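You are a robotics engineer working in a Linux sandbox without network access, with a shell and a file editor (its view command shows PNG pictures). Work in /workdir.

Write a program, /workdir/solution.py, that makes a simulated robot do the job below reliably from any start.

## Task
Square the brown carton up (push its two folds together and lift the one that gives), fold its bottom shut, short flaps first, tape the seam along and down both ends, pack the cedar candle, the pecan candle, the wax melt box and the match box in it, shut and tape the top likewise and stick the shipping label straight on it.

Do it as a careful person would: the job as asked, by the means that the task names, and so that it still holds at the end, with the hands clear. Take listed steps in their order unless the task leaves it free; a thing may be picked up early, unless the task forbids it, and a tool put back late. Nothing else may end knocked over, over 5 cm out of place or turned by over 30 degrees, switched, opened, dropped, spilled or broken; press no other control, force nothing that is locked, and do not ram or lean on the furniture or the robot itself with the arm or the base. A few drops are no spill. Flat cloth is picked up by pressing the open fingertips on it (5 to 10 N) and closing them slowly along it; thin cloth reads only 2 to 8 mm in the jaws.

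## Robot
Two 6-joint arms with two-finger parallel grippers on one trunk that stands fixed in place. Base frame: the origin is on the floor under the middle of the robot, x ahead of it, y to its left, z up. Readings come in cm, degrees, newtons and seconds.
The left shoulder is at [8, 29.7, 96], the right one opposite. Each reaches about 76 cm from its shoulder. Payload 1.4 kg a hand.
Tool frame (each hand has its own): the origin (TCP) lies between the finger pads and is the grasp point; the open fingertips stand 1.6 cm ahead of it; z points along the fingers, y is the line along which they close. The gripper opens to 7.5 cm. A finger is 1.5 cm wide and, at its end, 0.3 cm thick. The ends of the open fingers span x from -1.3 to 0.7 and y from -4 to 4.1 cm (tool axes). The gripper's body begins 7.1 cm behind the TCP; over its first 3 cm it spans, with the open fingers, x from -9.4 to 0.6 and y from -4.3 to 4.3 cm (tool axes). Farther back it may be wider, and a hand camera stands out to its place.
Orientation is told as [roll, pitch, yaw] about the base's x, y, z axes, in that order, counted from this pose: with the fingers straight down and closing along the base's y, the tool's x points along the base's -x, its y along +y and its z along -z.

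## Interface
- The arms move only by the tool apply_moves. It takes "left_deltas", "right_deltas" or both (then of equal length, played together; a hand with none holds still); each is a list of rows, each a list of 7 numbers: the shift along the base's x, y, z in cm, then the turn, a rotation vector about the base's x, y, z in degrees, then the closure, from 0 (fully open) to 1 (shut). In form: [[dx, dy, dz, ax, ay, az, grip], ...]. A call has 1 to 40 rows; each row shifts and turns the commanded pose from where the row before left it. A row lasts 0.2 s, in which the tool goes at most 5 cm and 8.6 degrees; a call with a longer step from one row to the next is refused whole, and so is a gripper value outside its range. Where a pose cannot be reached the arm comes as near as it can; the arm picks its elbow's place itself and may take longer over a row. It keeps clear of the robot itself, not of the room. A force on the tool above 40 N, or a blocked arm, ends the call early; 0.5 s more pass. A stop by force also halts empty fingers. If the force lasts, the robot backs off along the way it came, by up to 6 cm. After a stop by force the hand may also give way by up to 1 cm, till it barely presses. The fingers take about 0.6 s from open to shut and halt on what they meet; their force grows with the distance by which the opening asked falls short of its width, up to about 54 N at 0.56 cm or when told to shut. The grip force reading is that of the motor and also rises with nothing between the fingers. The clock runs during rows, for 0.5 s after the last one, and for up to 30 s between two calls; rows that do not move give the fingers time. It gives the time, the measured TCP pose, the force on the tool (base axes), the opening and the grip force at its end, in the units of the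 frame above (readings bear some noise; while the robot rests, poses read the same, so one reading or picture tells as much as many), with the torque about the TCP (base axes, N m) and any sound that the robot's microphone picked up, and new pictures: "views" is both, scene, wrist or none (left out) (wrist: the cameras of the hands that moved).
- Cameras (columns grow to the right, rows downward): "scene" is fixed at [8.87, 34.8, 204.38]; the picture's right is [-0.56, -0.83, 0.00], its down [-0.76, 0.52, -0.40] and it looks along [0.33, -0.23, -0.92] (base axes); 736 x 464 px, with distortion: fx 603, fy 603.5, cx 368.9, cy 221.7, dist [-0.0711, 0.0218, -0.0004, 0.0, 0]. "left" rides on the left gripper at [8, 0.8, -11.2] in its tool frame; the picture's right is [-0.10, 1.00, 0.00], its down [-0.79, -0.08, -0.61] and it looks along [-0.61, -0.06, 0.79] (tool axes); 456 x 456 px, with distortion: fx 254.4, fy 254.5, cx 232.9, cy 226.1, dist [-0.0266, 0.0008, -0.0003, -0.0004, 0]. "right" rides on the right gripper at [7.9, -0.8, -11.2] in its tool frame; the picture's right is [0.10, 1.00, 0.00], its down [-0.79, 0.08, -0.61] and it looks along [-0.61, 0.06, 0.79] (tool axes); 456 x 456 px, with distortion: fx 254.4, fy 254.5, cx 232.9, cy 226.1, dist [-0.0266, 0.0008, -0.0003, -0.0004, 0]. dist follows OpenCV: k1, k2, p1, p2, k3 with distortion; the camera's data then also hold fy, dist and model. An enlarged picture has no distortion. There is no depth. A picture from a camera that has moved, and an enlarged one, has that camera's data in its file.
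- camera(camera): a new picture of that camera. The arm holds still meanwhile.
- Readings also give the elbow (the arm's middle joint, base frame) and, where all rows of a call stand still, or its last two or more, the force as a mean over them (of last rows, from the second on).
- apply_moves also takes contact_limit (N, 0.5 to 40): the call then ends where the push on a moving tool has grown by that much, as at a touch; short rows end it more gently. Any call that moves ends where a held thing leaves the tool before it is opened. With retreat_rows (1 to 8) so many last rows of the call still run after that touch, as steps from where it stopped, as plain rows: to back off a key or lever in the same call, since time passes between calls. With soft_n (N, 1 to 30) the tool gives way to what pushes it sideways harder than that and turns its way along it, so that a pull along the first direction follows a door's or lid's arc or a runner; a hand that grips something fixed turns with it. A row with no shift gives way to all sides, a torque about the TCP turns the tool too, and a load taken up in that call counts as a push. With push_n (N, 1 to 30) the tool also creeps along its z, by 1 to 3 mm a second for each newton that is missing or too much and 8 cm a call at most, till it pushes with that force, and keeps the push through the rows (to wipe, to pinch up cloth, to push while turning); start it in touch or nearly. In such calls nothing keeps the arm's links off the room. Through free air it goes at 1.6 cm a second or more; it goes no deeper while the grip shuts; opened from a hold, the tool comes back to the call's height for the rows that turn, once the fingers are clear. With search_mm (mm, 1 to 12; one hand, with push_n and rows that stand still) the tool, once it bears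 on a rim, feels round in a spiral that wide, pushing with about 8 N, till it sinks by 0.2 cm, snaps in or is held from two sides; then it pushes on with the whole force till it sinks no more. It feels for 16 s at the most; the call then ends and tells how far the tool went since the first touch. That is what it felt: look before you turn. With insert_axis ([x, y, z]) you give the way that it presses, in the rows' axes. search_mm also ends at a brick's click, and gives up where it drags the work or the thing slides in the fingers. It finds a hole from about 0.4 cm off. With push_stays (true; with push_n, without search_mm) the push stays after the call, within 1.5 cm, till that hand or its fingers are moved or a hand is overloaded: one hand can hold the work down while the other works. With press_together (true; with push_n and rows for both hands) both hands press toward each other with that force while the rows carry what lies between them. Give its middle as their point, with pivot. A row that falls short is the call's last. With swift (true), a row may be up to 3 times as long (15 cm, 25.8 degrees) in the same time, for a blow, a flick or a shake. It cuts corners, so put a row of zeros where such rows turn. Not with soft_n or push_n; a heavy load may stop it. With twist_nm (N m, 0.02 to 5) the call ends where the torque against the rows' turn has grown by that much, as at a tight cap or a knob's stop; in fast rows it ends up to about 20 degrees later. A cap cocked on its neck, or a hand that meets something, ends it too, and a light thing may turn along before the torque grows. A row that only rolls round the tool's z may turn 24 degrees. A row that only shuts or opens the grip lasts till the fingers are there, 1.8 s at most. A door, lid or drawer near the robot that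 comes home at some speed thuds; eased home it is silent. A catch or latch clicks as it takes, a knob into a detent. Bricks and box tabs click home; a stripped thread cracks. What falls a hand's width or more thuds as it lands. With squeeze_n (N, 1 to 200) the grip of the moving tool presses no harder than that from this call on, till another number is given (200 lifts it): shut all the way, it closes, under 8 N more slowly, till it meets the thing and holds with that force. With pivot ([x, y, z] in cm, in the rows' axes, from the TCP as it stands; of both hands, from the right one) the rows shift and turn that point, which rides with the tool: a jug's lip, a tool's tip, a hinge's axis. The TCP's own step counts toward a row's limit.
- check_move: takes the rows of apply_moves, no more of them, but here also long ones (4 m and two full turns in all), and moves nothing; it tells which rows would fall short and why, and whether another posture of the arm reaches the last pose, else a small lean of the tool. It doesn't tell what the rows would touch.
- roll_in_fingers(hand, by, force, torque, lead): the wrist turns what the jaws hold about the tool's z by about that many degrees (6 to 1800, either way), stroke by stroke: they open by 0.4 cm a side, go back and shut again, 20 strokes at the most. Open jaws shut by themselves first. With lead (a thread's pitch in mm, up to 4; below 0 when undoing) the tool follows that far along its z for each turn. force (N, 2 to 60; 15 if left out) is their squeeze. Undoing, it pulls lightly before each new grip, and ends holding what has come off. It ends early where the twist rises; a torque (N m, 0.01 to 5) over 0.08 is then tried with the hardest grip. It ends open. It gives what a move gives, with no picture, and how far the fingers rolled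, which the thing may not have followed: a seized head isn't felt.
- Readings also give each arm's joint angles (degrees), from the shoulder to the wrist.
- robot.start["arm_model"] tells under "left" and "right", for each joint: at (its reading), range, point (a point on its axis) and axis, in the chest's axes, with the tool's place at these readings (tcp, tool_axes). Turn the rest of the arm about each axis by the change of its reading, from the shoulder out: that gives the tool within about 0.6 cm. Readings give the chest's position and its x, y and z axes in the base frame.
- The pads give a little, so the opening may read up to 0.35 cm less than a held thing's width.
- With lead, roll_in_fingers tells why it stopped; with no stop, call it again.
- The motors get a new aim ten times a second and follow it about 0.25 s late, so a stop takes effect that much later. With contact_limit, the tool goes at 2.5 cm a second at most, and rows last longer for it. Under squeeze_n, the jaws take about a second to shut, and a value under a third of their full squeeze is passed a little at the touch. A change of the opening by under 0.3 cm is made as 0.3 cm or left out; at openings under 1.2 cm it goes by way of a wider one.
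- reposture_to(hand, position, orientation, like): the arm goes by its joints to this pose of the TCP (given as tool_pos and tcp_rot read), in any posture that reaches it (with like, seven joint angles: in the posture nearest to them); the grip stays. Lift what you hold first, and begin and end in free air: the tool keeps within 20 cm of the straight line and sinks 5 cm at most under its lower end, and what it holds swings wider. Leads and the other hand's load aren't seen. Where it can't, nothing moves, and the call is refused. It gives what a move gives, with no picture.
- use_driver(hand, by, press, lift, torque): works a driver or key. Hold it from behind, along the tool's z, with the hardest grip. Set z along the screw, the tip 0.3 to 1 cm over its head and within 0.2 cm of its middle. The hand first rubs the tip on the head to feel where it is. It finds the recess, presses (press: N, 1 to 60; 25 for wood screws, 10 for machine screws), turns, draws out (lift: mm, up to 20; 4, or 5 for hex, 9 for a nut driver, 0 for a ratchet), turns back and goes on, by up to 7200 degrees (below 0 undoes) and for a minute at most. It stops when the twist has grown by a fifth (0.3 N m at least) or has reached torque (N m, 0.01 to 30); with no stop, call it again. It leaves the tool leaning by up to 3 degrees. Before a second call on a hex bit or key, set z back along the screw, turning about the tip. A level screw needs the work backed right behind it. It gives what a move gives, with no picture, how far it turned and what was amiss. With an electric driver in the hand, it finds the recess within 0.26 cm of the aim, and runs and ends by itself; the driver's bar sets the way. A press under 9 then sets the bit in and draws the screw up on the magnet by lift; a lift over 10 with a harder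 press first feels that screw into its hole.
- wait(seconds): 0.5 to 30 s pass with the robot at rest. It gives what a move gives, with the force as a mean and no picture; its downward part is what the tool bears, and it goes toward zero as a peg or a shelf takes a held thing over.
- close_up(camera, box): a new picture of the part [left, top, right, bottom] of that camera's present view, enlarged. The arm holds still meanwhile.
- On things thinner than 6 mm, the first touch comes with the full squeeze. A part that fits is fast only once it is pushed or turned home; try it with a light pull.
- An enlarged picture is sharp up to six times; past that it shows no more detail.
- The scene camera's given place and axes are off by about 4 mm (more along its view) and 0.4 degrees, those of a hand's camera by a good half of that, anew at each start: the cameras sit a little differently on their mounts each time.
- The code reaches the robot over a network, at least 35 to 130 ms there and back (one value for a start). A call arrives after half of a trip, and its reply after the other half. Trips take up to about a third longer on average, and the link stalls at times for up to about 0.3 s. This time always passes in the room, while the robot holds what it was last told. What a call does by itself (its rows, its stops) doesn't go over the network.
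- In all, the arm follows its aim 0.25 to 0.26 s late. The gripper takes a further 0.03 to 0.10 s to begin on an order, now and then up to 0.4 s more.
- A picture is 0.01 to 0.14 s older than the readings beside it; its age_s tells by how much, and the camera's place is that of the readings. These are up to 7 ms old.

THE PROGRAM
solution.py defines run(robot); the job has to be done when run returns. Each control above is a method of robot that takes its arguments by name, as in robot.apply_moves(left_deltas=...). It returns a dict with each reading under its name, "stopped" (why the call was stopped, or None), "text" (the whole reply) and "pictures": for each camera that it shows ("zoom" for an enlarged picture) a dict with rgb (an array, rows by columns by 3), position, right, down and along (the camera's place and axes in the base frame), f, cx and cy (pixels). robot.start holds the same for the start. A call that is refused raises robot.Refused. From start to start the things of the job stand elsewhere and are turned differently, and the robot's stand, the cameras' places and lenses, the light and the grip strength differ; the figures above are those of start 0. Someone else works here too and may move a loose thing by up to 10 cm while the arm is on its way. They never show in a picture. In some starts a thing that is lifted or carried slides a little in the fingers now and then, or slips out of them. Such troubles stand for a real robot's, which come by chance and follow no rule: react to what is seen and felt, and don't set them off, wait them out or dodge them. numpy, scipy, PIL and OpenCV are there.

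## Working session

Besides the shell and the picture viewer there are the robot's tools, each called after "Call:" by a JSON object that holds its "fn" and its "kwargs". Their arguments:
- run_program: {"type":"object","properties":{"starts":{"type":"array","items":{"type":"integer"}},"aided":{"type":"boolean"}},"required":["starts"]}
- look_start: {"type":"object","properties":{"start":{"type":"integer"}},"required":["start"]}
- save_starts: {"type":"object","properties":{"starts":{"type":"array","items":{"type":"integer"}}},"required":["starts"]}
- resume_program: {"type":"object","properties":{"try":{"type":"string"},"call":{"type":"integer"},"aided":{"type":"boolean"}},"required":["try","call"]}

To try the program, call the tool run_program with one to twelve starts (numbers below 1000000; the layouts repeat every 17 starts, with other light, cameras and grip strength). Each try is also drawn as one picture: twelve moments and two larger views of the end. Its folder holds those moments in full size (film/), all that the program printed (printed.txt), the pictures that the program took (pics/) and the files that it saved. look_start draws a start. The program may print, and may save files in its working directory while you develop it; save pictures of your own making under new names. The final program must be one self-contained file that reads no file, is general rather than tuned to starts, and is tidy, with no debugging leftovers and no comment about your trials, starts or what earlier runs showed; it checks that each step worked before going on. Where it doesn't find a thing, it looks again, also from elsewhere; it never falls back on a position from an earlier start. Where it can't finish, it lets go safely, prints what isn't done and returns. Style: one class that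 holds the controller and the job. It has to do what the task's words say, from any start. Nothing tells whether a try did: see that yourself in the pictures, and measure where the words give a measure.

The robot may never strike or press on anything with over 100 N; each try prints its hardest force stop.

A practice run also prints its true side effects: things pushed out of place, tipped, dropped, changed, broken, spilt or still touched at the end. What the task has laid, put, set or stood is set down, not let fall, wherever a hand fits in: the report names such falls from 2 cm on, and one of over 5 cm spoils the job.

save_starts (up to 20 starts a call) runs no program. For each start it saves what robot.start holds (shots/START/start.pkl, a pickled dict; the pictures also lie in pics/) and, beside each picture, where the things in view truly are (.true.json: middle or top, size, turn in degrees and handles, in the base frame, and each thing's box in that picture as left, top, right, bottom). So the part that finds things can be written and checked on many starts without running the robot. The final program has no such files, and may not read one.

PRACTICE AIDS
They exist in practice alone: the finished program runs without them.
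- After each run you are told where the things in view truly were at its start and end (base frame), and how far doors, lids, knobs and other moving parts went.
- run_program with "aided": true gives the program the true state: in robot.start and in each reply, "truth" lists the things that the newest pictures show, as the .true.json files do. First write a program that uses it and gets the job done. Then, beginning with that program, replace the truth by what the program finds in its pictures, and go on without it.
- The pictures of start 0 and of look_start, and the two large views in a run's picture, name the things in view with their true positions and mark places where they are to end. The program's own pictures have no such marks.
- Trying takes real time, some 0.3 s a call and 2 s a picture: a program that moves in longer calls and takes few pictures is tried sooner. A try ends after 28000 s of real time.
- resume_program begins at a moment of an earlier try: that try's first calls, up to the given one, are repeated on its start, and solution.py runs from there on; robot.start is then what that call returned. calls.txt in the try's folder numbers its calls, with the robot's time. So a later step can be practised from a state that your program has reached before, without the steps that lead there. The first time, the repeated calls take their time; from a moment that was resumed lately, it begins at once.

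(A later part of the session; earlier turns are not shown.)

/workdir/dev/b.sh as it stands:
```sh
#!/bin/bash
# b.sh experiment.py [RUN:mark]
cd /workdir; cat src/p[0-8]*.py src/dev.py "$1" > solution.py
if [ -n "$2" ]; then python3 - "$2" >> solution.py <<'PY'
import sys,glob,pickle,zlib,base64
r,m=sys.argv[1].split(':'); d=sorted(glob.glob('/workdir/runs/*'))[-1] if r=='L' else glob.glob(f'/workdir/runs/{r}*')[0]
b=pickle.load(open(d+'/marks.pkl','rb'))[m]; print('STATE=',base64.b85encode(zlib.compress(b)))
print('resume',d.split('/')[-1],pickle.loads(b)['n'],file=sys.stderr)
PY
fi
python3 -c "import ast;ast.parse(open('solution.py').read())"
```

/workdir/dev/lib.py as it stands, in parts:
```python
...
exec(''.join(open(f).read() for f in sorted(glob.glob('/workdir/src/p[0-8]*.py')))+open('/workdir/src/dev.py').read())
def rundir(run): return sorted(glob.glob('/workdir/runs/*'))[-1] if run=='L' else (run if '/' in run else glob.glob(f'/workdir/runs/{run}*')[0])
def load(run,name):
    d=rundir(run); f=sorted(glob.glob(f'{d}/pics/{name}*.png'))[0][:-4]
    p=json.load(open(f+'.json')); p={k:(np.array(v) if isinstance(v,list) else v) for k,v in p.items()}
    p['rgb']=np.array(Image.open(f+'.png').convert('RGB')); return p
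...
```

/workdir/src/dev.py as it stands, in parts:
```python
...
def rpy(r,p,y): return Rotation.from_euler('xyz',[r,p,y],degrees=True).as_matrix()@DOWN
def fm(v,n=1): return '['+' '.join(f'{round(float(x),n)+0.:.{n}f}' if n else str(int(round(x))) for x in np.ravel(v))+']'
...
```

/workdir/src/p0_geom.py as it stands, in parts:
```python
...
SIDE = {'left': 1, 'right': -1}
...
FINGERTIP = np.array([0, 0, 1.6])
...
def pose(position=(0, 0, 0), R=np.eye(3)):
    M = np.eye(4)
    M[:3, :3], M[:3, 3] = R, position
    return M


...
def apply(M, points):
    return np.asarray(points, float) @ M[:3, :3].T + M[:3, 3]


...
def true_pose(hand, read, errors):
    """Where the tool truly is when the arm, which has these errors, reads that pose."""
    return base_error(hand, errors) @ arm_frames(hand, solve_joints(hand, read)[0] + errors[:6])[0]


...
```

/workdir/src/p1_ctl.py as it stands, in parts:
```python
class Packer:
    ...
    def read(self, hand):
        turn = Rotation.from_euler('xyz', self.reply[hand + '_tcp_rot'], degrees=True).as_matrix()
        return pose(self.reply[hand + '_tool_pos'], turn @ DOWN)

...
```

Call:
{"fn": "run_program", "kwargs": {"starts": [1,2,4,11,12,14], "aided": true}}

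```text
start 1: the program ran to its end; ended at 127 s after 73 calls; force stops 2, the hardest at 56 N; side effects: none; picture: runs/072_start1/film.png
truly, at the start (base frame, cm): brown carton middle [36.5, 2.2, 76.2], turned -90.0 degrees; cedar candle middle [47.5, 29.5, 78.3], turned -90.0 degrees; brown carton inside top [32.0, 2.2, 83.6], turned -90.0 degrees; pecan candle middle [39.7, 20.5, 78.3], turned -90.0 degrees; wax melt box middle [47.7, 20.5, 77.8], turned -90.0 degrees; match box middle [39.5, 29.6, 77.5], turned -90.0 degrees; shipping label middle [40.9, -34.5, 83.5], turned -90.0 degrees; brown carton back wall middle [36.5, -12.3, 77.1], turned to 178.0 degrees (shut 90.0, open 0.0); brown carton back bottom flap middle [27.7, -12.3, 77.1], turned to 0.0 degrees (shut 90.0, open 0.0); brown carton back top flap middle [45.3, -12.3, 77.1], turned to 0.0 degrees (shut 90.0, open 0.0); order tray middle [43.5, 25.0, 76.6], turned -90.0 degrees; brown carton front bottom flap middle [27.7, 2.2, 76.2], turned to 0.0 degrees (shut 90.0, open 0.0); brown carton left bottom flap middle [28.1, 5.5, 76.8], turned to 0.0 degrees (shut 90.0, open 0.0); brown carton left wall middle [36.5, 5.5, 76.8], turned to 2.0 degrees (shut 90.0, open 0.0); brown carton front top flap middle [45.3, 2.2, 76.2], turned to 0.0 degrees (shut 90.0, open 0.0); brown carton left top flap middle [44.9, 5.5, 76.8], turned to 0.0 degrees (shut 90.0, open 0.0)
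truly, at the end (base frame, cm): brown carton middle [37.0, 4.9, 76.2], turned -92.0 degrees; cedar candle middle [47.5, 29.5, 78.3], turned -90.0 degrees; brown carton inside top [32.5, 5.1, 83.6], turned -92.0 degrees; pecan candle middle [39.7, 20.5, 78.3], turned -90.0 degrees; wax melt box middle [47.7, 20.5, 77.8], turned -90.0 degrees; match box middle [39.5, 29.6, 77.5], turned -90.0 degrees; shipping label middle [40.9, -34.5, 83.5], turned -90.0 degrees; brown carton left bottom flap middle [28.7, 8.5, 76.8], turned to 0.0 degrees (shut 90.0, open 0.0); brown carton left wall middle [37.1, 8.2, 76.8], turned to 2.0 degrees (shut 90.0, open 0.0); brown carton right wall middle [36.3, -12.8, 76.4], turned to 2.0 degrees (shut 90.0, open 0.0); order tray middle [43.5, 25.0, 76.6], turned -90.0 degrees; brown carton front bottom flap middle [28.2, 5.3, 76.2], turned to 0.2 degrees (shut 90.0, open 0.0); brown carton right bottom flap middle [27.9, -12.5, 76.4], turned to -0.1 degrees (shut 90.0, open 0.0); brown carton back wall middle [36.4, -9.5, 77.1], turned to 178.0 degrees (shut 90.0, open 0.0); brown carton back bottom flap middle [27.6, -9.2, 77.1], turned to 0.1 degrees (shut 90.0, open 0.0); brown carton left top flap middle [45.4, 7.9, 76.8], turned to 0.0 degrees (shut 90.0, open 0.0)
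truly, parts that move: brown carton back wall turns from 90 (shut) to 0 (open) degrees: 178 at the start, 178 to 178 on the way, 178 at the end; brown carton back bottom flap turns from 90 (shut) to 0 (open) degrees: 0 at the start, 0 to 0.1 on the way, 0.1 at the end; brown carton back top flap turns from 90 (shut) to 0 (open) degrees: 0 at the start, 0 to 0 on the way, 0 at the end; brown carton front bottom flap turns from 90 (shut) to 0 (open) degrees: 0 at the start, 0 to 0.2 on the way, 0.2 at the end; brown carton left bottom flap turns from 90 (shut) to 0 (open) degrees: 0 at the start, 0 to 0 on the way, 0 at the end; brown carton left wall turns from 90 (shut) to 0 (open) degrees: 2 at the start, 2 to 2 on the way, 2 at the end; brown carton front top flap turns from 90 (shut) to 0 (open) degrees: 0 at the start, 0 to 0 on the way, -0 at the end; brown carton left top flap turns from 90 (shut) to 0 (open) degrees: 0 at the start, 0 to 0 on the way, 0 at the end
s1=31/66 s2=40/80 [#55 Run the carton does not open] [#73 Run the carton does not open] real 199

start 2: the program ran to its end; ended at 140 s after 67 calls; force stops 0; side effects: none; picture: runs/072_start2/film.png
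truly, at the start (base frame, cm): brown carton middle [52.1, 3.2, 76.2], turned -102.0 degrees; cedar candle middle [63.1, 30.2, 78.3], turned -89.0 degrees; brown carton inside top [47.7, 4.1, 83.6], turned -102.0 degrees; pecan candle middle [55.4, 21.1, 78.3], turned -89.0 degrees; wax melt box middle [63.4, 21.2, 77.8], turned -89.0 degrees; match box middle [55.1, 30.2, 77.5], turned -89.0 degrees; shipping label middle [54.4, -29.1, 83.5], turned -95.0 degrees; brown carton back bottom flap middle [40.6, -9.3, 77.1], turned to 0.0 degrees (shut 90.0, open 0.0); brown carton front bottom flap middle [43.5, 4.9, 76.2], turned to 0.0 degrees (shut 90.0, open 0.0); brown carton back wall middle [49.2, -11.0, 77.1], turned to 178.0 degrees (shut 90.0, open 0.0); brown carton left bottom flap middle [44.5, 8.0, 76.8], turned to 0.0 degrees (shut 90.0, open 0.0); teal t-shirt middle [49.1, 63.9, 79.1], its own corners (two of the hem, then the upper outer ends) [[45.9, 62.8, 76.9], [48.5, 62.2, 76.1], [54.9, 55.3, 76.1], [46.4, 73.9, 76.2]], the middle of its top edge [53.4, 65.6, 76.2], 21% lying open; brown carton left wall middle [52.7, 6.4, 76.8], turned to 2.0 degrees (shut 90.0, open 0.0); brown carton back top flap middle [57.7, -12.8, 77.1], turned to 0.0 degrees (shut 90.0, open 0.0); red tape gun middle [53.8, 44.3, 78.9], turned 1.0 degrees; brown carton front top flap middle [60.7, 1.4, 76.2], turned to 0.0 degrees (shut 90.0, open 0.0)
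truly, at the end (base frame, cm): brown carton middle [43.5, -6.1, 76.2], turned -90.0 degrees; cedar candle middle [63.1, 30.2, 78.3], turned -89.0 degrees; pecan candle middle [55.4, 21.1, 78.3], turned -89.0 degrees; wax melt box middle [63.4, 21.2, 77.8], turned -89.0 degrees; match box middle [55.1, 30.2, 77.5], turned -89.0 degrees; shipping label middle [54.4, -29.1, 83.5], turned -95.0 degrees; brown carton back wall middle [43.5, -6.5, 91.0], turned to 91.7 degrees (shut 90.0, open 0.0); brown carton back bottom flap middle [34.7, -6.5, 91.0], turned to 0.0 degrees (shut 90.0, open 0.0); brown carton back top flap middle [52.2, -6.5, 91.0], turned to -0.0 degrees (shut 90.0, open 0.0); brown carton left wall middle [43.5, 4.4, 83.6], turned to 88.3 degrees (shut 90.0, open 0.0); brown carton right wall middle [43.5, -17.0, 83.6], turned to 88.3 degrees (shut 90.0, open 0.0); brown carton left bottom flap middle [35.1, 4.4, 83.6], turned to 0.0 degrees (shut 90.0, open 0.0); brown carton right bottom flap middle [35.1, -17.0, 83.6], turned to -0.0 degrees (shut 90.0, open 0.0); brown carton left top flap middle [51.8, 4.4, 83.6], turned to -0.0 degrees (shut 90.0, open 0.0); brown carton right top flap middle [51.9, -17.0, 83.6], turned to -0.0 degrees (shut 90.0, open 0.0); brown carton front bottom flap middle [34.7, -6.1, 76.2], turned to 0.1 degrees (shut 90.0, open 0.0)
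truly, parts that move: brown carton back bottom flap turns from 90 (shut) to 0 (open) degrees: 0 at the start, 0 to 0 on the way, 0 at the end; brown carton front bottom flap turns from 90 (shut) to 0 (open) degrees: 0 at the start, 0 to 0.1 on the way, 0.1 at the end; brown carton back wall turns from 90 (shut) to 0 (open) degrees: 178 at the start, 45 to 178 on the way, 91.7 at the end; brown carton left bottom flap turns from 90 (shut) to 0 (open) degrees: 0 at the start, 0 to 0 on the way, 0 at the end; brown carton left wall turns from 90 (shut) to 0 (open) degrees: 2 at the start, 2 to 135 on the way, 88.3 at the end; brown carton back top flap turns from 90 (shut) to 0 (open) degrees: 0 at the start, 0 to 0 on the way, -0 at the end; brown carton front top flap turns from 90 (shut) to 0 (open) degrees: 0 at the start, 0 to 0.2 on the way, 0.2 at the end; brown carton left top flap turns from 90 (shut) to 0 (open) degrees: 0 at the start, 0 to 0 on the way, -0 at the end
s1=31/61 s2=44/80 s3=67/140 real 228

start 4: the program ran to its end; ended at 170 s after 74 calls; force stops 1, the hardest at 40 N; side effects: none; picture: runs/072_start4/film.png
truly, at the start (base frame, cm): cedar candle middle [57.5, 39.5, 78.3], turned -90.0 degrees; brown carton inside top [44.7, 12.0, 83.6], turned -99.0 degrees; pecan candle middle [49.7, 30.5, 78.3], turned -90.0 degrees; wax melt box middle [57.7, 30.5, 77.8], turned -90.0 degrees; match box middle [49.5, 39.6, 77.5], turned -90.0 degrees; shipping label middle [48.6, -24.2, 83.5], turned -85.0 degrees; brown carton back bottom flap middle [38.1, -1.6, 77.1], turned to 0.0 degrees (shut 90.0, open 0.0); brown carton back wall middle [46.7, -3.0, 77.1], turned to 178.0 degrees (shut 90.0, open 0.0);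 brown carton front bottom flap middle [40.4, 12.7, 76.2], turned to 0.0 degrees (shut 90.0, open 0.0); brown carton left bottom flap middle [41.3, 15.8, 76.8], turned to 0.0 degrees (shut 90.0, open 0.0); brown carton left wall middle [49.6, 14.5, 76.8], turned to 2.0 degrees (shut 90.0, open 0.0); brown carton back top flap middle [55.4, -4.4, 77.1], turned to 0.0 degrees (shut 90.0, open 0.0); red tape gun middle [47.0, 54.2, 78.9], turned 1.0 degrees; label feeder middle [51.2, -24.0, 79.7], turned -85.0 degrees; teal t-shirt middle [44.1, 73.9, 79.1], its own corners (two of the hem, then the upper outer ends) [[40.9, 72.8, 76.9], [43.5, 72.1, 76.1], [49.9, 65.3, 76.1], [41.4, 83.9, 76.2]], the middle of its top edge [48.5, 75.6, 76.2], 21% lying open; brown carton front top flap middle [57.7, 9.9, 76.2], turned to 0.0 degrees (shut 90.0, open 0.0)
truly, at the end (base frame, cm): brown carton middle [45.7, 6.8, 76.2], turned -82.0 degrees; cedar candle middle [57.5, 39.5, 78.3], turned -90.0 degrees; brown carton inside top [41.3, 6.2, 83.6], turned -82.0 degrees; pecan candle middle [49.7, 30.5, 78.3], turned -90.0 degrees; wax melt box middle [57.7, 30.5, 77.8], turned -90.0 degrees; match box middle [49.5, 39.6, 77.5], turned -90.0 degrees; shipping label middle [48.6, -24.2, 83.5], turned -85.0 degrees; brown carton back bottom flap middle [39.0, -8.7, 77.1], turned to 0.1 degrees (shut 90.0, open 0.0); brown carton left wall middle [45.3, 10.0, 76.8], turned to 2.0 degrees (shut 90.0, open 0.0); brown carton left bottom flap middle [37.0, 8.9, 76.8], turned to -0.0 degrees (shut 90.0, open 0.0); brown carton back wall middle [47.7, -7.6, 77.1], turned to 178.0 degrees (shut 90.0, open 0.0); brown carton front bottom flap middle [37.0, 5.6, 76.2], turned to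 0.3 degrees (shut 90.0, open 0.0); brown carton left top flap middle [53.6, 11.2, 76.8], turned to 0.0 degrees (shut 90.0, open 0.0); label feeder middle [51.2, -24.0, 79.7], turned -85.0 degrees; brown carton back top flap middle [56.4, -6.4, 77.1], turned to 0.3 degrees (shut 90.0, open 0.0); brown carton front top flap middle [54.4, 8.0, 76.2], turned to 0.2 degrees (shut 90.0, open 0.0)
truly, parts that move: brown carton back bottom flap turns from 90 (shut) to 0 (open) degrees: 0 at the start, 0 to 0.1 on the way, 0.1 at the end; brown carton back wall turns from 90 (shut) to 0 (open) degrees: 178 at the start, 178 to 178 on the way, 178 at the end; brown carton front bottom flap turns from 90 (shut) to 0 (open) degrees: 0 at the start, 0 to 0.3 on the way, 0.3 at the end; brown carton left bottom flap turns from 90 (shut) to 0 (open) degrees: 0 at the start, 0 to 0.1 on the way, -0 at the end; brown carton left wall turns from 90 (shut) to 0 (open) degrees: 2 at the start, 2 to 2 on the way, 2 at the end; brown carton back top flap turns from 90 (shut) to 0 (open) degrees: 0 at the start, 0 to 0.5 on the way, 0.3 at the end; brown carton front top flap turns from 90 (shut) to 0 (open) degrees: 0 at the start, 0 to 0.2 on the way, 0.2 at the end; brown carton left top flap turns from 90 (shut) to 0 (open) degrees: 0 at the start, 0 to 0 on the way, 0 at the end
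s1=31/67 s2=40/86 [#54 Run the carton does not open] [#74 Run the carton does not open] real 267

start 11: the program ran to its end; ended at 139 s after 66 calls; force stops 1, the hardest at 40 N; side effects: none; picture: runs/072_start11/film.png
truly, at the start (base frame, cm): brown carton middle [39.1, 0.1, 76.2], turned -81.0 degrees; cedar candle middle [52.7, 29.9, 78.3], turned -86.0 degrees; brown carton inside top [34.7, -0.6, 83.6], turned -81.0 degrees; pecan candle middle [45.5, 20.4, 78.3], turned -86.0 degrees; wax melt box middle [53.5, 20.9, 77.8], turned -86.0 degrees; match box middle [44.7, 29.5, 77.5], turned -86.0 degrees; shipping label middle [41.3, -33.6, 83.5], turned -62.0 degrees; label feeder middle [43.6, -32.4, 79.7], turned -62.0 degrees; order tray middle [49.0, 25.1, 76.6], turned -86.0 degrees; brown carton left wall middle [38.6, 3.3, 76.8], turned to 2.0 degrees (shut 90.0, open 0.0); brown carton left bottom flap middle [30.3, 2.1, 76.8], turned to 0.0 degrees (shut 90.0, open 0.0); brown carton left top flap middle [46.9, 4.6, 76.8], turned to 0.0 degrees (shut 90.0, open 0.0); red tape gun middle [45.7, 43.5, 78.9], turned 0.0 degrees; brown carton front bottom flap middle [30.4, -1.2, 76.2], turned to 0.0 degrees (shut 90.0, open 0.0); brown carton right bottom flap middle [33.5, -18.7, 76.4], turned to -0.0 degrees (shut 90.0, open 0.0); brown carton front top flap middle [47.7, 1.4, 76.2], turned to 0.0 degrees (shut 90.0, open 0.0)
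truly, at the end (base frame, cm): brown carton middle [41.9, -10.1, 76.2], turned -90.0 degrees; cedar candle middle [52.7, 29.9, 78.3], turned -86.0 degrees; pecan candle middle [45.5, 20.4, 78.3], turned -86.0 degrees; wax melt box middle [53.5, 20.9, 77.8], turned -86.0 degrees; match box middle [44.7, 29.5, 77.5], turned -86.0 degrees; shipping label middle [41.3, -33.6, 83.5], turned -62.0 degrees; brown carton back wall middle [41.9, -10.6, 91.0], turned to 91.9 degrees (shut 90.0, open 0.0); brown carton back bottom flap middle [33.2, -10.6, 91.1], turned to -1.3 degrees (shut 90.0, open 0.0); brown carton left bottom flap middle [33.6, 0.3, 83.6], turned to 1.4 degrees (shut 90.0, open 0.0); brown carton back top flap middle [50.7, -10.6, 91.0], turned to 0.0 degrees (shut 90.0, open 0.0); brown carton left wall middle [41.9, 0.3, 83.6], turned to 88.1 degrees (shut 90.0, open 0.0); brown carton right wall middle [41.9, -21.0, 83.6], turned to 88.1 degrees (shut 90.0, open 0.0); brown carton right bottom flap middle [33.5, -21.0, 83.6], turned to -0.0 degrees (shut 90.0, open 0.0); brown carton right top flap middle [50.3, -21.0, 83.6], turned to -0.0 degrees (shut 90.0, open 0.0); brown carton left top flap middle [50.3, 0.3, 83.6], turned to 0.0 degrees (shut 90.0, open 0.0); brown carton front bottom flap middle [33.2, -10.1, 76.2], turned to 1.1 degrees (shut 90.0, open 0.0)
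truly, parts that move: brown carton left wall turns from 90 (shut) to 0 (open) degrees: 2 at the start, 2 to 135 on the way, 88.1 at the end; brown carton left bottom flap turns from 90 (shut) to 0 (open) degrees: 0 at the start, 0 to 7.6 on the way, 1.4 at the end; brown carton left top flap turns from 90 (shut) to 0 (open) degrees: 0 at the start, 0 to 0 on the way, 0 at the end; brown carton front bottom flap turns from 90 (shut) to 0 (open) degrees: 0 at the start, 0 to 1.1 on the way, 1.1 at the end; brown carton right bottom flap turns from 90 (shut) to 0 (open) degrees: -0 at the start, -0 to -0 on the way, -0 at the end; brown carton front top flap turns from 90 (shut) to 0 (open) degrees: 0 at the start, 0 to 0.4 on the way, 0.4 at the end; brown carton back bottom flap turns from 90 (shut) to 0 (open) degrees: 0 at the start, -2.3 to 0 on the way, -1.3 at the end; brown carton right wall turns from 90 (shut) to 0 (open) degrees: 2 at the start, 2 to 135 on the way, 88.1 at the end
s1=31/64 s2=40/79 s3=66/138 real 235

start 12: the program ran to its end; ended at 145 s after 64 calls; force stops 0; side effects: none; picture: runs/072_start12/film.png
truly, at the start (base frame, cm): brown carton middle [43.2, 10.8, 76.2], turned -79.0 degrees; cedar candle middle [50.2, 31.3, 78.3], turned 163.0 degrees; brown carton inside top [38.8, 10.0, 83.6], turned -79.0 degrees; pecan candle middle [43.7, 41.4, 78.3], turned 163.0 degrees; wax melt box middle [41.5, 33.7, 77.8], turned 163.0 degrees; match box middle [52.5, 39.0, 77.5], turned 163.0 degrees; shipping label middle [47.6, -23.4, 83.5], turned -68.0 degrees; brown carton back bottom flap middle [37.3, -5.0, 77.1], turned to 0.0 degrees (shut 90.0, open 0.0); brown carton front bottom flap middle [34.6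, 9.2, 76.2], turned to 0.0 degrees (shut 90.0, open 0.0); brown carton left bottom flap middle [34.4, 12.5, 76.8], turned to 0.0 degrees (shut 90.0, open 0.0); order tray middle [47.0, 36.5, 76.6], turned 163.0 degrees; brown carton back wall middle [45.9, -3.4, 77.1], turned to 178.0 degrees (shut 90.0, open 0.0); brown carton left wall middle [42.6, 14.0, 76.8], turned to 2.0 degrees (shut 90.0, open 0.0); brown carton left top flap middle [50.8, 15.6, 76.8], turned to 0.0 degrees (shut 90.0, open 0.0); brown carton front top flap middle [51.8, 12.5, 76.2], turned to 0.0 degrees (shut 90.0, open 0.0); brown carton back top flap middle [54.5, -1.7, 77.1], turned to 0.0 degrees (shut 90.0, open 0.0)
truly, at the end (base frame, cm): brown carton middle [44.3, -1.2, 76.2], turned -84.0 degrees; cedar candle middle [50.2, 31.4, 78.3], turned 164.0 degrees; pecan candle middle [43.7, 41.4, 78.3], turned 164.0 degrees; wax melt box middle [41.5, 33.7, 77.8], turned 164.0 degrees; match box middle [52.5, 39.0, 77.5], turned 164.0 degrees; shipping label middle [47.6, -23.4, 83.5], turned -68.0 degrees; brown carton back wall middle [44.4, -1.6, 91.0], turned to 91.8 degrees (shut 90.0, open 0.0); brown carton back bottom flap middle [35.7, -2.6, 91.0], turned to -0.0 degrees (shut 90.0, open 0.0); brown carton back top flap middle [53.1, -0.6, 91.0], turned to -0.0 degrees (shut 90.0, open 0.0); brown carton left wall middle [43.1, 9.2, 83.6], turned to 88.2 degrees (shut 90.0, open 0.0); brown carton left bottom flap middle [34.8, 8.2, 83.6], turned to 1.2 degrees (shut 90.0, open 0.0); brown carton right wall middle [45.6, -12.0, 83.6], turned to 88.2 degrees (shut 90.0, open 0.0); brown carton right bottom flap middle [37.2, -13.0, 83.6], turned to -0.0 degrees (shut 90.0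, open 0.0); brown carton right top flap middle [53.9, -11.1, 83.6], turned to -0.0 degrees (shut 90.0, open 0.0); brown carton left top flap middle [51.5, 10.1, 83.6], turned to 1.4 degrees (shut 90.0, open 0.0); order tray middle [47.0, 36.5, 76.6], turned 164.0 degrees
truly, parts that move: brown carton back bottom flap turns from 90 (shut) to 0 (open) degrees: 0 at the start, 0 to 0 on the way, -0 at the end; brown carton front bottom flap turns from 90 (shut) to 0 (open) degrees: 0 at the start, 0 to 0.2 on the way, 0.2 at the end; brown carton left bottom flap turns from 90 (shut) to 0 (open) degrees: 0 at the start, 0 to 1.2 on the way, 1.2 at the end; brown carton back wall turns from 90 (shut) to 0 (open) degrees: 178 at the start, 45 to 178 on the way, 91.8 at the end; brown carton left wall turns from 90 (shut) to 0 (open) degrees: 2 at the start, 2 to 135 on the way, 88.2 at the end; brown carton left top flap turns from 90 (shut) to 0 (open) degrees: 0 at the start, 0 to 1.5 on the way, 1.4 at the end; brown carton front top flap turns from 90 (shut) to 0 (open) degrees: 0 at the start, 0 to 0 on the way, 0 at the end; brown carton back top flap turns from 90 (shut) to 0 (open) degrees: 0 at the start, 0 to 0 on the way, -0 at the end
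s1=31/63 s2=40/82 s3=64/144 real 226

start 14: the program ran to its end; ended at 152 s after 69 calls; force stops 0; side effects: none; picture: runs/072_start14/film.png
truly, at the start (base frame, cm): brown carton middle [37.9, 0.7, 76.2], turned -86.0 degrees; cedar candle middle [30.2, 20.3, 78.3], turned 82.0 degrees; brown carton inside top [33.5, 0.4, 83.6], turned -86.0 degrees; pecan candle middle [39.2, 28.1, 78.3], turned 82.0 degrees; wax melt box middle [31.3, 29.2, 77.8], turned 82.0 degrees; match box middle [38.1, 19.1, 77.5], turned 82.0 degrees; shipping label middle [34.1, -33.3, 83.5], turned -94.0 degrees; order tray middle [34.8, 24.2, 76.6], turned 82.0 degrees; brown carton back bottom flap middle [30.1, -14.3, 77.1], turned to 0.0 degrees (shut 90.0, open 0.0); brown carton front bottom flap middle [29.2, 0.1, 76.2], turned to 0.0 degrees (shut 90.0, open 0.0); brown carton left bottom flap middle [29.4, 3.4, 76.8], turned to 0.0 degrees (shut 90.0, open 0.0); brown carton right bottom flap middle [30.7, -17.6, 76.4], turned to -0.0 degrees (shut 90.0, open 0.0); brown carton back wall middle [38.9, -13.8, 77.1], turned to 178.0 degrees (shut 90.0, open 0.0); brown carton left wall middle [37.7, 3.9, 76.8], turned to 2.0 degrees (shut 90.0, open 0.0); brown carton left top flap middle [46.1, 4.5, 76.8], turned to 0.0 degrees (shut 90.0, open 0.0); red tape gun middle [38.8, 43.7, 78.9], turned 4.0 degrees
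truly, at the end (base frame, cm): brown carton middle [38.2, -10.6, 76.2], turned -87.0 degrees; cedar candle middle [30.2, 20.3, 78.3], turned 82.0 degrees; pecan candle middle [39.2, 28.1, 78.3], turned 82.0 degrees; wax melt box middle [31.3, 29.2, 77.8], turned 82.0 degrees; match box middle [38.1, 19.1, 77.5], turned 82.0 degrees; shipping label middle [34.1, -33.3, 83.5], turned -94.0 degrees; brown carton back wall middle [38.2, -11.1, 91.0], turned to 92.1 degrees (shut 90.0, open 0.0); brown carton back bottom flap middle [29.5, -11.6, 91.0], turned to -0.0 degrees (shut 90.0, open 0.0); brown carton back top flap middle [47.0, -10.6, 91.0], turned to -0.0 degrees (shut 90.0, open 0.0); brown carton left wall middle [37.6, -0.2, 83.6], turned to 87.9 degrees (shut 90.0, open 0.0); brown carton left bottom flap middle [29.3, -0.6, 83.6], turned to -0.0 degrees (shut 90.0, open 0.0); brown carton right wall middle [38.8, -21.5, 83.6], turned to 87.9 degrees (shut 90.0, open 0.0); order tray middle [34.8, 24.2, 76.6], turned 82.0 degrees; brown carton left top flap middle [46.0, 0.3, 83.6], turned to -0.0 degrees (shut 90.0, open 0.0); brown carton right bottom flap middle [30.5, -22.0, 83.6], turned to -0.0 degrees (shut 90.0, open 0.0); brown carton right top flap middle [47.2, -21.0, 83.6], turned to -0.0 degrees (shut 90.0, open 0.0)
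truly, parts that move: brown carton back bottom flap turns from 90 (shut) to 0 (open) degrees: 0 at the start, 0 to 0 on the way, -0 at the end; brown carton front bottom flap turns from 90 (shut) to 0 (open) degrees: 0 at the start, 0 to 0.1 on the way, 0.1 at the end; brown carton left bottom flap turns from 90 (shut) to 0 (open) degrees: 0 at the start, 0 to 0 on the way, -0 at the end; brown carton right bottom flap turns from 90 (shut) to 0 (open) degrees: -0 at the start, -0 to -0 on the way, -0 at the end; brown carton back wall turns from 90 (shut) to 0 (open) degrees: 178 at the start, 45 to 178 on the way, 92.1 at the end; brown carton left wall turns from 90 (shut) to 0 (open) degrees: 2 at the start, 2 to 135 on the way, 87.9 at the end; brown carton left top flap turns from 90 (shut) to 0 (open) degrees: 0 at the start, 0 to 0 on the way, -0 at the end; brown carton back top flap turns from 90 (shut) to 0 (open) degrees: 0 at the start, 0 to 0 on the way, -0 at the end
s1=31/67 s2=46/86 s3=69/152 real 236
```

```bash
cd /workdir; ls -ld --time-style=full-iso runs/072*/printed.txt | cut -c30-
```

```text
027-01-03 08:58:32.228862550 +0000 runs/072_start1/printed.txt
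027-01-03 08:59:09.219674872 +0000 runs/072_start11/printed.txt
027-01-03 08:59:23.036417218 +0000 runs/072_start12/printed.txt
027-01-03 08:59:09.271485449 +0000 runs/072_start14/printed.txt
027-01-03 08:59:00.711109632 +0000 runs/072_start2/printed.txt
027-01-03 09:00:04.626132630 +0000 runs/072_start4/printed.txt
```

```bash
cd /workdir && for s in 1 4 11; do echo "== $s"; sed -n '/@s2/,$p' runs/072_start$s/log.txt | grep -v '^$' | cut -c1-260; done
cat > dev/tr.py <<'E'
exec(open('/workdir/dev/lib.py').read())
# tr.py RUN a b [hands] : tips (own frame) and forces per call
run,a,b=sys.argv[1],int(sys.argv[2]),int(sys.argv[3]); hs=[h for h in SIDE if h[0] in (sys.argv[4] if len(sys.argv)>4 else 'lr')]
ms=[pickle.loads(v) for v in pickle.load(open(rundir(run)+'/marks.pkl','rb')).values()]; E=ms[-1]['errors']
for r in pickle.load(open(rundir(run)+'/replies.pkl','rb')):
    if a<=r['n']<=b:
        if r['call']!='apply_moves': print(r['n'],r.get('st',{}).get('cam'),end='; '); continue
        o=f"{r['n']}"
        for h in hs:
            M=true_pose(h,pose(r[h+'_tool_pos'],rpy(*r[h+'_tcp_rot'])),E[h]); o+=f" {h[0]}{fm(apply(M,FINGERTIP))} F{fm(r[h+'_wrist_force'],0)}"+(f" g{r[h+'_finger_gap']}" if r[h+'_finger_gap']>.05 else '')
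        print(o,(r['stopped'] or '')[:30])
E
python3 dev/tr.py 072_start1/ 1 1 2>/dev/null; sed -i "s#glob.glob(f'/workdir/runs/{run}\*')\[0\]#sorted(glob.glob(f'/workdir/runs/{run.replace(\".\",\"_start\")}*'))[0]#" dev/lib.py; sed -i "s#glob.glob(f'/workdir/runs/{r}\*')\[0\]#sorted(glob.glob(f'/workdir/runs/{r.replace(\".\",\"_start\")}*'))[0]#" dev/b.sh; python3 dev/tr.py 072.1 46 55; python3 dev/tr.py 072.4 45 54;  python3 dev/tr.py 072.11 45 54
```

```text
== 1
@s2=40 t80 edge 20.5 board [57.0 3.4] 26 bench [39 -5] gun[0.4 -0.2]-0 wax[0.5 -0.6]-1 mat[0.5 -0.5]-0 ced[0.5 -0.5] pec[0.4 -0.4] shi[0.3 -0.4]-0 [26 54]
<reach the folds: [-2 0] -0.1> #46 saw q0.69/3  err[0.4 -0.3 -0.3]-0,-1 | K[36.5 -5.1 76.8]
  #48 STOP stopped in row 6 (left hand): the force on the tool passed its limit at 40 N (the readings are from after the stop); the commanded pose is now the measured one []
  #49 STOP None [('left ', "row 6 (row 6: the arm would meet the robot's body; short by 0.4 cm and 1.0 degrees)")]
  #50 STOP None [('left ', "row 1 (row 1: the arm would meet the robot's body; short by 0.5 cm and 1.0 degrees)")]
<open the carton: [41.8 -10.3 76.0]-0 2.2>   #51 STOP None [('left ', "row 1 (row 1: the arm would meet the robot's body; short by 0.4 cm and 1.0 degrees)")]
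  #52 STOP None [('left ', "row 1 (row 1: the arm would meet the robot's body; short by 0.5 cm and 1.0 degrees)")]
  #53 STOP None [('left ', "row 1 (row 1: the arm would meet the robot's body; short by 0.8 cm and 2.0 degrees)")]
#55 saw q0.83/1  err[0.4 -0.3 -0.3]-0,-1 | K[36.7 -3.4 76.8]
attempt>square_up
@e1=55 t98 Could not square the carton up: the carton does not open.
#60 saw q0.82/1  err[0.4 -0.3 -0.3]-0,-1 | 
<reach the folds: [-2 0] -0.2> #66 saw q0.67/3  err[0.4 -0.3 -0.3]-0,-1 | 
  #68 STOP stopped in row 8 (left hand): the force on the tool passed its limit at 56 N (the readings are from after the stop); the commanded pose is now the measured one []
<open the carton: [41.8 -10.3 76.0]-0 2.2> #73 saw q0.84/1  err[0.4 -0.3 -0.2]-0,-1 | K[36.7 -2.3 76.8] x88
attempt>square_up
@e2=73 t127 
== 4
@s2=40 t86 edge 29.5 board [64.0 3.5] 21 bench [47 4] gun[-0.4 0.5]-1 wax[-0.5 0.1]-1 mat[-0.5 0.1]-1 ced[-0.5 0.2] pec[-0.6 0.2] shi[-0.6 0.2]0 [42 64]
<reach the folds: [2 0] 0.8> #45 saw q0.68/3  err[-0.5 0.2 -0.2]0,-0 | K[47.9 4.1 76.8] x81
<open the carton: [44.0 -0.7 76.0]0 2.5>   #50 STOP stopped in row 30 (right hand): the arm was blocked (hand on something outside); the commanded pose is now the measured one []
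#54 saw q0.82/1  err[-0.6 0.2 -0.2]-0,0 | K[45.4 1.0 76.8] x84
attempt>square_up
@e1=54 t123 Could not square the carton up: the carton does not open.
#58 saw q0.83/1  err[-0.6 0.3 -0.2]-0,0 | K[45.4 0.9 76.8]
<reach the folds: [-2 2] 0.7> #64 saw q0.63/3  err[-0.6 0.2 -0.2]-0,-1 | K[45.4 0.9 76.7]
<open the carton: [44.0 -0.7 76.0]-3 2.5>   #70 STOP stopped in row 27 (right hand): the force on the tool passed its limit at 40 N (the readings are from after the stop); the commanded pose is now the measured one []
#74 saw q0.82/1  err[-0.5 0.3 -0.3]-0,-1 | K[46.7 -0.4 76.7] x98
attempt>square_up
@e2=74 t170 
== 11
@s2=40 t79 edge 25.5 board [57.0 -1.8] 29 bench [41 -7] gun[0.5 0.0]0 wax[0.3 -0.1]-1 mat[0.3 -0.1]-1 ced[0.3 -0.1] pec[0.3 -0.1] shi[0.5 -0.2]1 [30 55]
<reach the folds: [-2 2] 0.2> #46 saw q0.71/3  err[0.4 0.0 -0.2]-0,-1 | K[40.2 -7.1 76.7]
  #48 STOP stopped in row 6 (left hand): the force on the tool passed its limit at 40 N (the readings are from after the stop); the commanded pose is now the measured one []
<open the carton: [41.0 -9.1 76.0]4 2.2> #59 saw q0.63/1  err[0.4 0.0 0.0]0,0 | w70 K[41.8 -11.3 83.2] x89
#66 saw q0.55/3  err[0.4 0.0 0.0]0,-0 | w88 K[41.9 -10.3 83.6] x90
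@s3=66 t138 The carton is packed, taped and labelled.
46 right; 47 l[34.7 13.8 79.4] F[0 1 1] r[34.6 -23.5 79.5] F[0 0 1] 
48 l[34.6 13.4 76.4] F[1 0 0] r[34.2 -23.8 75.9] F[0 0 -1] stopped in row 6 (left hand): 
49 l[34.5 13.9 76.1] F[1 0 5] r[34.2 -22.4 75.8] F[2 -2 0] 
50 l[34.5 13.9 76.1] F[1 0 5] r[34.2 -22.3 75.8] F[3 -2 1] 
51 l[34.5 13.9 76.1] F[3 1 5] r[34.2 -22.2 75.8] F[3 -3 1] 
52 l[34.5 13.9 76.1] F[1 1 5] r[34.2 -22.1 75.9] F[2 -4 -1] 
53 l[34.5 13.9 76.1] F[2 0 6] r[34.3 -22.1 76.5] F[0 -5 -2] 
54 l[31.3 16.8 81.6] F[0 0 -2] r[34.8 -20.6 84.8] F[0 0 0] 
55 scene; 45 right; 46 l[53.2 22.8 79.9] F[0 0 1] r[47.0 -14.2 79.6] F[-1 -2 1] 
47 l[53.2 22.8 76.3] F[1 2 4] r[47.0 -14.3 76.1] F[-2 1 6] 
48 l[53.1 23.0 76.2] F[-3 0 8] r[47.0 -14.0 76.2] F[0 -3 5] 
49 l[53.0 22.5 76.2] F[3 2 6] r[47.1 -12.3 76.2] F[-1 -7 3] 
50 l[53.1 22.4 76.4] F[0 2 0] r[46.3 -12.7 79.1] F[-1 -1 0] stopped in row 30 (right hand)
51 l[49.1 18.2 76.4] F[-1 7 5] r[49.8 -0.3 85.5] F[-1 -2 0] 
52 l[49.6 19.2 76.1] F[-1 0 4] r[49.0 -8.7 80.1] F[1 1 0] 
53 l[49.1 19.7 83.0] F[0 -1 -2] r[49.5 -8.6 87.3] F[0 0 -2] 
54 scene; 45 left; 46 right; 47 l[35.2 11.3 79.5] F[1 0 1] r[41.2 -25.6 79.6] F[0 0 1] 
48 l[35.4 11.0 76.2] F[0 0 0] r[40.9 -25.7 76.2] F[0 1 1] stopped in row 6 (left hand): 
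49 l[35.0 12.5 77.0] F[0 -1 1] r[40.9 -25.7 76.2] F[-1 -1 1] 
50 l[34.1 13.1 75.9] F[-3 3 15] r[40.6 -24.4 76.1] F[1 -4 4] 
51 l[34.1 12.9 76.0] F[-4 8 14] r[40.1 -22.2 76.1] F[1 -6 2] 
52 l[34.3 12.2 76.4] F[-6 27 7] r[39.7 -21.5 78.7] F[2 -25 5] 
53 l[34.1 12.5 76.1] F[-4 14 10] r[39.9 -20.5 82.5] F[2 -12 3] 
54 l[34.3 12.3 76.3] F[-1 3 -1] r[38.5 -8.0 90.1] F[0 -5 1] 
```

```bash
cd /workdir && ls runs/072_start4/film; python3 dev/tr.py 072.4 65 74; python3 dev/tr.py 072.2 50 57;  python3 dev/tr.py 072.12 47 53; python3 dev/tr.py 072.14 52 58; python3 dev/tr.py 072.1 67 72; sed -n '50p;70p' runs/072_start4/calls.txt | cut -c1-400; grep -l "pushing\|fold_pose" dev/e*.py dev/f*.py | tr '\n' ' '
```

```text
00_0s.png
01_13s.png
02_26s.png
03_48s.png
04_63s.png
05_69s.png
06_83s.png
07_98s.png
08_112s.png
09_135s.png
10_152s.png
11_170s.png
65 l[44.1 19.5 79.4] F[1 1 1] r[41.8 -14.9 80.0] F[0 1 2] 
66 l[44.2 20.0 76.3] F[-3 4 9] r[40.2 -17.1 76.2] F[-4 -1 9] 
67 l[43.7 20.2 76.6] F[1 0 -4] r[40.2 -17.1 76.2] F[-4 0 10] 
68 l[43.5 20.4 76.2] F[-1 0 8] r[40.2 -16.6 76.2] F[-5 -8 11] 
69 l[43.4 20.1 76.3] F[1 5 7] r[40.5 -15.2 76.2] F[-6 -13 10] 
70 l[43.9 20.7 76.5] F[-1 2 0] r[42.6 -16.0 79.0] F[-1 -1 1] stopped in row 27 (right hand)
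71 l[41.3 16.8 76.8] F[-1 9 8] r[42.6 -2.6 84.4] F[-2 -1 -1] 
72 l[41.6 17.4 76.7] F[-2 0 7] r[41.9 -10.3 79.4] F[0 0 0] 
73 l[40.5 17.1 83.9] F[1 0 -2] r[41.8 -10.1 86.4] F[0 0 -2] 
74 scene; 50 right; 51 l[55.1 15.2 79.7] F[0 -1 1] r[47.3 -21.2 79.6] F[0 1 1] 
52 l[54.7 15.2 76.4] F[-4 2 5] r[47.0 -21.7 76.4] F[-5 1 9] 
53 l[54.7 15.4 76.3] F[-2 0 8] r[47.0 -21.2 76.4] F[-1 -4 6] 
54 l[54.5 15.0 76.3] F[-1 4 8] r[47.3 -19.9 76.5] F[-1 -7 4] 
55 l[54.1 14.0 76.5] F[6 27 6] r[47.8 -18.8 79.4] F[-9 -29 5] 
56 l[54.4 14.6 76.4] F[1 13 6] r[47.8 -18.2 82.6] F[-3 -14 2] 
57 l[54.0 14.8 76.6] F[-4 3 -1] r[50.9 -5.5 90.8] F[-1 -5 3] 
47 l[38.6 22.4 79.4] F[0 0 2] r[45.7 -14.2 79.6] F[0 1 1] 
48 l[38.4 22.2 76.2] F[-3 3 11] r[45.7 -14.6 76.2] F[-3 1 8] 
49 l[37.8 24.1 76.5] F[0 0 -1] r[45.7 -14.6 76.2] F[-3 1 9] 
50 l[37.6 24.4 76.1] F[0 0 8] r[45.2 -12.8 76.2] F[3 -5 5] 
51 l[37.6 24.1 76.2] F[-1 4 9] r[44.7 -10.9 76.2] F[1 -8 3] 
52 l[37.6 23.4 76.5] F[-6 26 7] r[44.6 -9.8 78.8] F[4 -27 3] 
53 l[37.6 23.8 76.3] F[-3 13 6] r[44.4 -9.3 82.3] F[2 -12 2] 
52 right; 53 l[37.8 12.6 79.5] F[0 0 1] r[40.2 -24.4 79.7] F[0 0 0] 
54 l[37.3 12.8 76.0] F[-4 3 8] r[40.0 -24.8 76.1] F[-1 1 5] 
55 l[37.2 12.9 76.0] F[0 1 8] r[39.9 -23.2 76.1] F[3 -2 3] 
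56 l[37.1 12.6 76.0] F[-2 5 10] r[39.9 -22.9 76.1] F[2 -7 2] 
57 l[37.2 12.0 76.4] F[-3 27 6] r[39.7 -22.0 78.5] F[1 -27 4] 
58 l[37.1 12.4 76.1] F[-2 12 5] r[39.8 -20.9 82.9] F[3 -11 2] 
67 l[32.1 16.9 77.3] F[1 1 2] r[35.7 -18.8 80.3] F[0 1 1] 
68 l[34.1 15.7 76.0] F[-1 1 2] r[34.2 -22.2 77.0] F[3 1 -2] stopped in row 8 (left hand): 
69 l[34.1 15.8 76.0] F[-7 8 25] r[34.5 -19.2 77.1] F[0 0 0] 
70 l[34.0 15.6 76.1] F[-6 12 22] r[35.1 -16.9 77.5] F[0 0 0] 
71 l[34.0 15.6 76.1] F[-6 10 21] r[34.8 -19.0 79.4] F[0 1 -2] 
72 l[33.8 17.1 83.6] F[0 -1 -2] r[34.8 -20.4 87.4] F[1 1 -2] 
50 112.2 s apply_moves
70 158.7 s apply_moves
dev/e14.py 
```

```bash
cd /workdir && python3 - <<'E'
import pickle,glob,re
seen={}
keys=set()
for f in sorted(glob.glob('runs/*/replies.pkl')):
    try: L=pickle.load(open(f,'rb'))
    except Exception: continue
    for a,r in zip([None]+L,L):
        if not isinstance(r,dict): continue
        keys|=set(r)
        for k in r:
            if 'out of reach' in k or (k=='stopped' and r[k]):
                t=re.sub(r'[\d.]+','N',str(r[k])).replace('left','H').replace('right','H'); seen.setdefault(t,[]).append((f[5:8],r.get('n'),str(r[k])[:22],a and 't' in a and round(r['t']-a['t'],1)))
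for t,v in seen.items(): print(len(v),t,v[:3])
print(keys)
E
```

```text
5 stopped in row N (H hand): the force on the tool passed its limit at N N (the readings are from after the stop); the commanded pose is now the measured one [('026', None, 'stopped in row 5 (left', False), ('072', 48, 'stopped in row 6 (left', 1.7), ('072', 68, 'stopped in row 8 (left', 2.0)]
9 row N (row N: the arm would meet the other arm; short by N cm and N degrees) [('034', None, 'row 4 (row 4: the arm ', 1.4), ('034', None, 'row 1 (row 1: the arm ', 0.8), ('034', None, 'row 1 (row 1: the arm ', 0.8)]
3 stopped in row N (H hand): the held thing H the tool; the commanded pose is now the measured one [('038', None, 'stopped in row 7 (righ', False), ('038', None, 'stopped in row 10 (lef', False), ('040', None, 'stopped in row 8 (left', 2.2)]
5 row N (row N: the arm would meet the robot's body; short by N cm and N degrees) [('072', 49, 'row 6 (row 6: the arm ', 1.7), ('072', 50, 'row 1 (row 1: the arm ', 0.8), ('072', 51, 'row 1 (row 1: the arm ', 1.0)]
1 stopped in row N (H hand): the arm was blocked (hand on something outside); the commanded pose is now the measured one [('072', 50, 'stopped in row 30 (rig', 7.5)]
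{'the left forearm leant on something, up to 6 N', '3.09 times; it has an f, cx and cy of its own', 'st', '2.34 times; it has an f, cx and cy of its own', '1.72 times; it has an f, cx and cy of its own', 'right_tcp_rot', 'left_elbow', '1.73 times; it has an f, cx and cy of its own', '2.20 times; it has an f, cx and cy of its own', '0.98 times; it has an f, cx and cy of its own', 'right hand out of reach, approached as far as the arm can', '1.64 times; it has an f, cx and cy of its own', '3.28 times; it has an f, cx and cy of its own', 'stopped in row 7 (right hand)', '1.45 times; it has an f, cx and cy of its own', '3.10 times; it has an f, cx and cy of its own', 'left hand out of reach, approached as far as the arm can', 't', '1.34 times; it has an f, cx and cy of its own', 'left_joint angles', '1.54 times; it has an f, cx and cy of its own', '2.08 times; it has an f, cx and cy of its own', '1.61 times; it has an f, cx and cy of its own', '1.40 times; it has an f, cx and cy of its own', '0.97 times; it has an f, cx and cy of its own', 'right_joint angles', '1.81 times; it has an f, cx and cy of its own', '1.39 times; it has an f, cx and cy of its own', '1.69 times; it has an f, cx and cy of its own', 'chest axes', '1.82 times; it has an f, cx and cy of its own', 'the left forearm leant on something, up to 9 N', '2.05 times; it has an f, cx and cy of its own', '3.79 times; it has an f, cx and cy of its own', 'the left forearm leant on something, up to 5 N', '2.15 times; it has an f, cx and cy of its own', 'stopped in row 8 (left hand)', '3.05 times; it has an f, cx and cy of its own', 'the left forearm leant on something, up to 8 N', '1.44 times; it has an f, cx and cy of its own', '1.57 times; it has an f, cx and cy of its own', '1.93 times; it has an f, cx and cy of its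 own', '2.97 times; it has an f, cx and cy of its own', 'stopped in row 30 (right hand)', '2.28 times; it has an f, cx and cy of its own', '1.92 times; it has an f, cx and cy of its own', 'stopped in row 10 (left hand)', '1.91 times; it has an f, cx and cy of its own', '1.32 times; it has an f, cx and cy of its own', 'chest position', 'truth', '2.53 times; it has an f, cx and cy of its own', 'the left forearm leant on something, up to 12 N', '1.51 times; it has an f, cx and cy of its own', '1.49 times; it has an f, cx and cy of its own', 'n', '1.66 times; it has an f, cx and cy of its own', '1.48 times; it has an f, cx and cy of its own', 'right_finger_gap', 'left_wrist_force', '3.92 times; it has an f, cx and cy of its own', '1.67 times; it has an f, cx and cy of its own', '1.70 times; it has an f, cx and cy of its own', 'taken', '1.97 times; it has an f, cx and cy of its own', 'left_wrist_torque', 'right_tool_pos', '1.78 times; it has an f, cx and cy of its own', 'stops so far', 'the left forearm leant on something, up to 4 N', '1.62 times; it has an f, cx and cy of its own', '3.30 times; it has an f, cx and cy of its own', '1.77 times; it has an f, cx and cy of its own', '3.91 times; it has an f, cx and cy of its own', '2.24 times; it has an f, cx and cy of its own', '1.60 times; it has an f, cx and cy of its own', 'stopped in row 6 (left hand)', '0.99 times; it has an f, cx and cy of its own', 'left_tcp_rot', 'right_wrist_torque', '1.65 times; it has an f, cx and cy of its own', 'left_tool_pos', '1.38 times; it has an f, cx and cy of its own', '2.31 times; it has an f, cx and cy of its own', 'pic', '3.13 times; it has an f, cx and cy of its own', '3.80 times; it has an f, cx and cy of its own', '1.42 times; it has an f, cx and cy of its own', 'stopped in row 27 (right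 hand)', '1.26 times; it has an f, cx and cy of its own', '2.33 times; it has an f, cx and cy of its own', '1.33 times; it has an f, cx and cy of its own', '2.01 times; it has an f, cx and cy of its own', 'left_finger_force', '1.47 times; it has an f, cx and cy of its own', "right joints allow a turn about the tool's z of", '1.36 times; it has an f, cx and cy of its own', '1.76 times; it has an f, cx and cy of its own', 'the left forearm leant on something, up to 13 N', '2.65 times; it has an f, cx and cy of its own', 'right_elbow', '1.79 times; it has an f, cx and cy of its own', 'right_mean force', '1.41 times; it has an f, cx and cy of its own', 'left_mean force', '1.71 times; it has an f, cx and cy of its own', 'left_finger_gap', 'call', 'right_wrist_force', 'stopped in row 5 (left hand)', '1.86 times; it has an f, cx and cy of its own', '1.25 times; it has an f, cx and cy of its own', '1.90 times; it has an f, cx and cy of its own', 'the left forearm leant on something, up to 11 N', '2.26 times; it has an f, cx and cy of its own', '1.99 times; it has an f, cx and cy of its own', '1.68 times; it has an f, cx and cy of its own', '3.27 times; it has an f, cx and cy of its own', '1.56 times; it has an f, cx and cy of its own', '2.40 times; it has an f, cx and cy of its own', '3.07 times; it has an f, cx and cy of its own', '2.46 times; it has an f, cx and cy of its own', '1.98 times; it has an f, cx and cy of its own', "left joints allow a turn about the tool's z of", '1.58 times; it has an f, cx and cy of its own', '1.96 times; it has an f, cx and cy of its own', '1.50 times; it has an f, cx and cy of its own', '1.52 times; it has an f, cx and cy of its own', 'right_finger_force', '1.55 times; it has an f, cx and cy of its own', '1.46 times; it has an f, cx and cy of its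 own', '3.03 times; it has an f, cx and cy of its own', '1.05 times; it has an f, cx and cy of its own', '2.07 times; it has an f, cx and cy of its own', 'stopped', '1.35 times; it has an f, cx and cy of its own', 'heard'}
```

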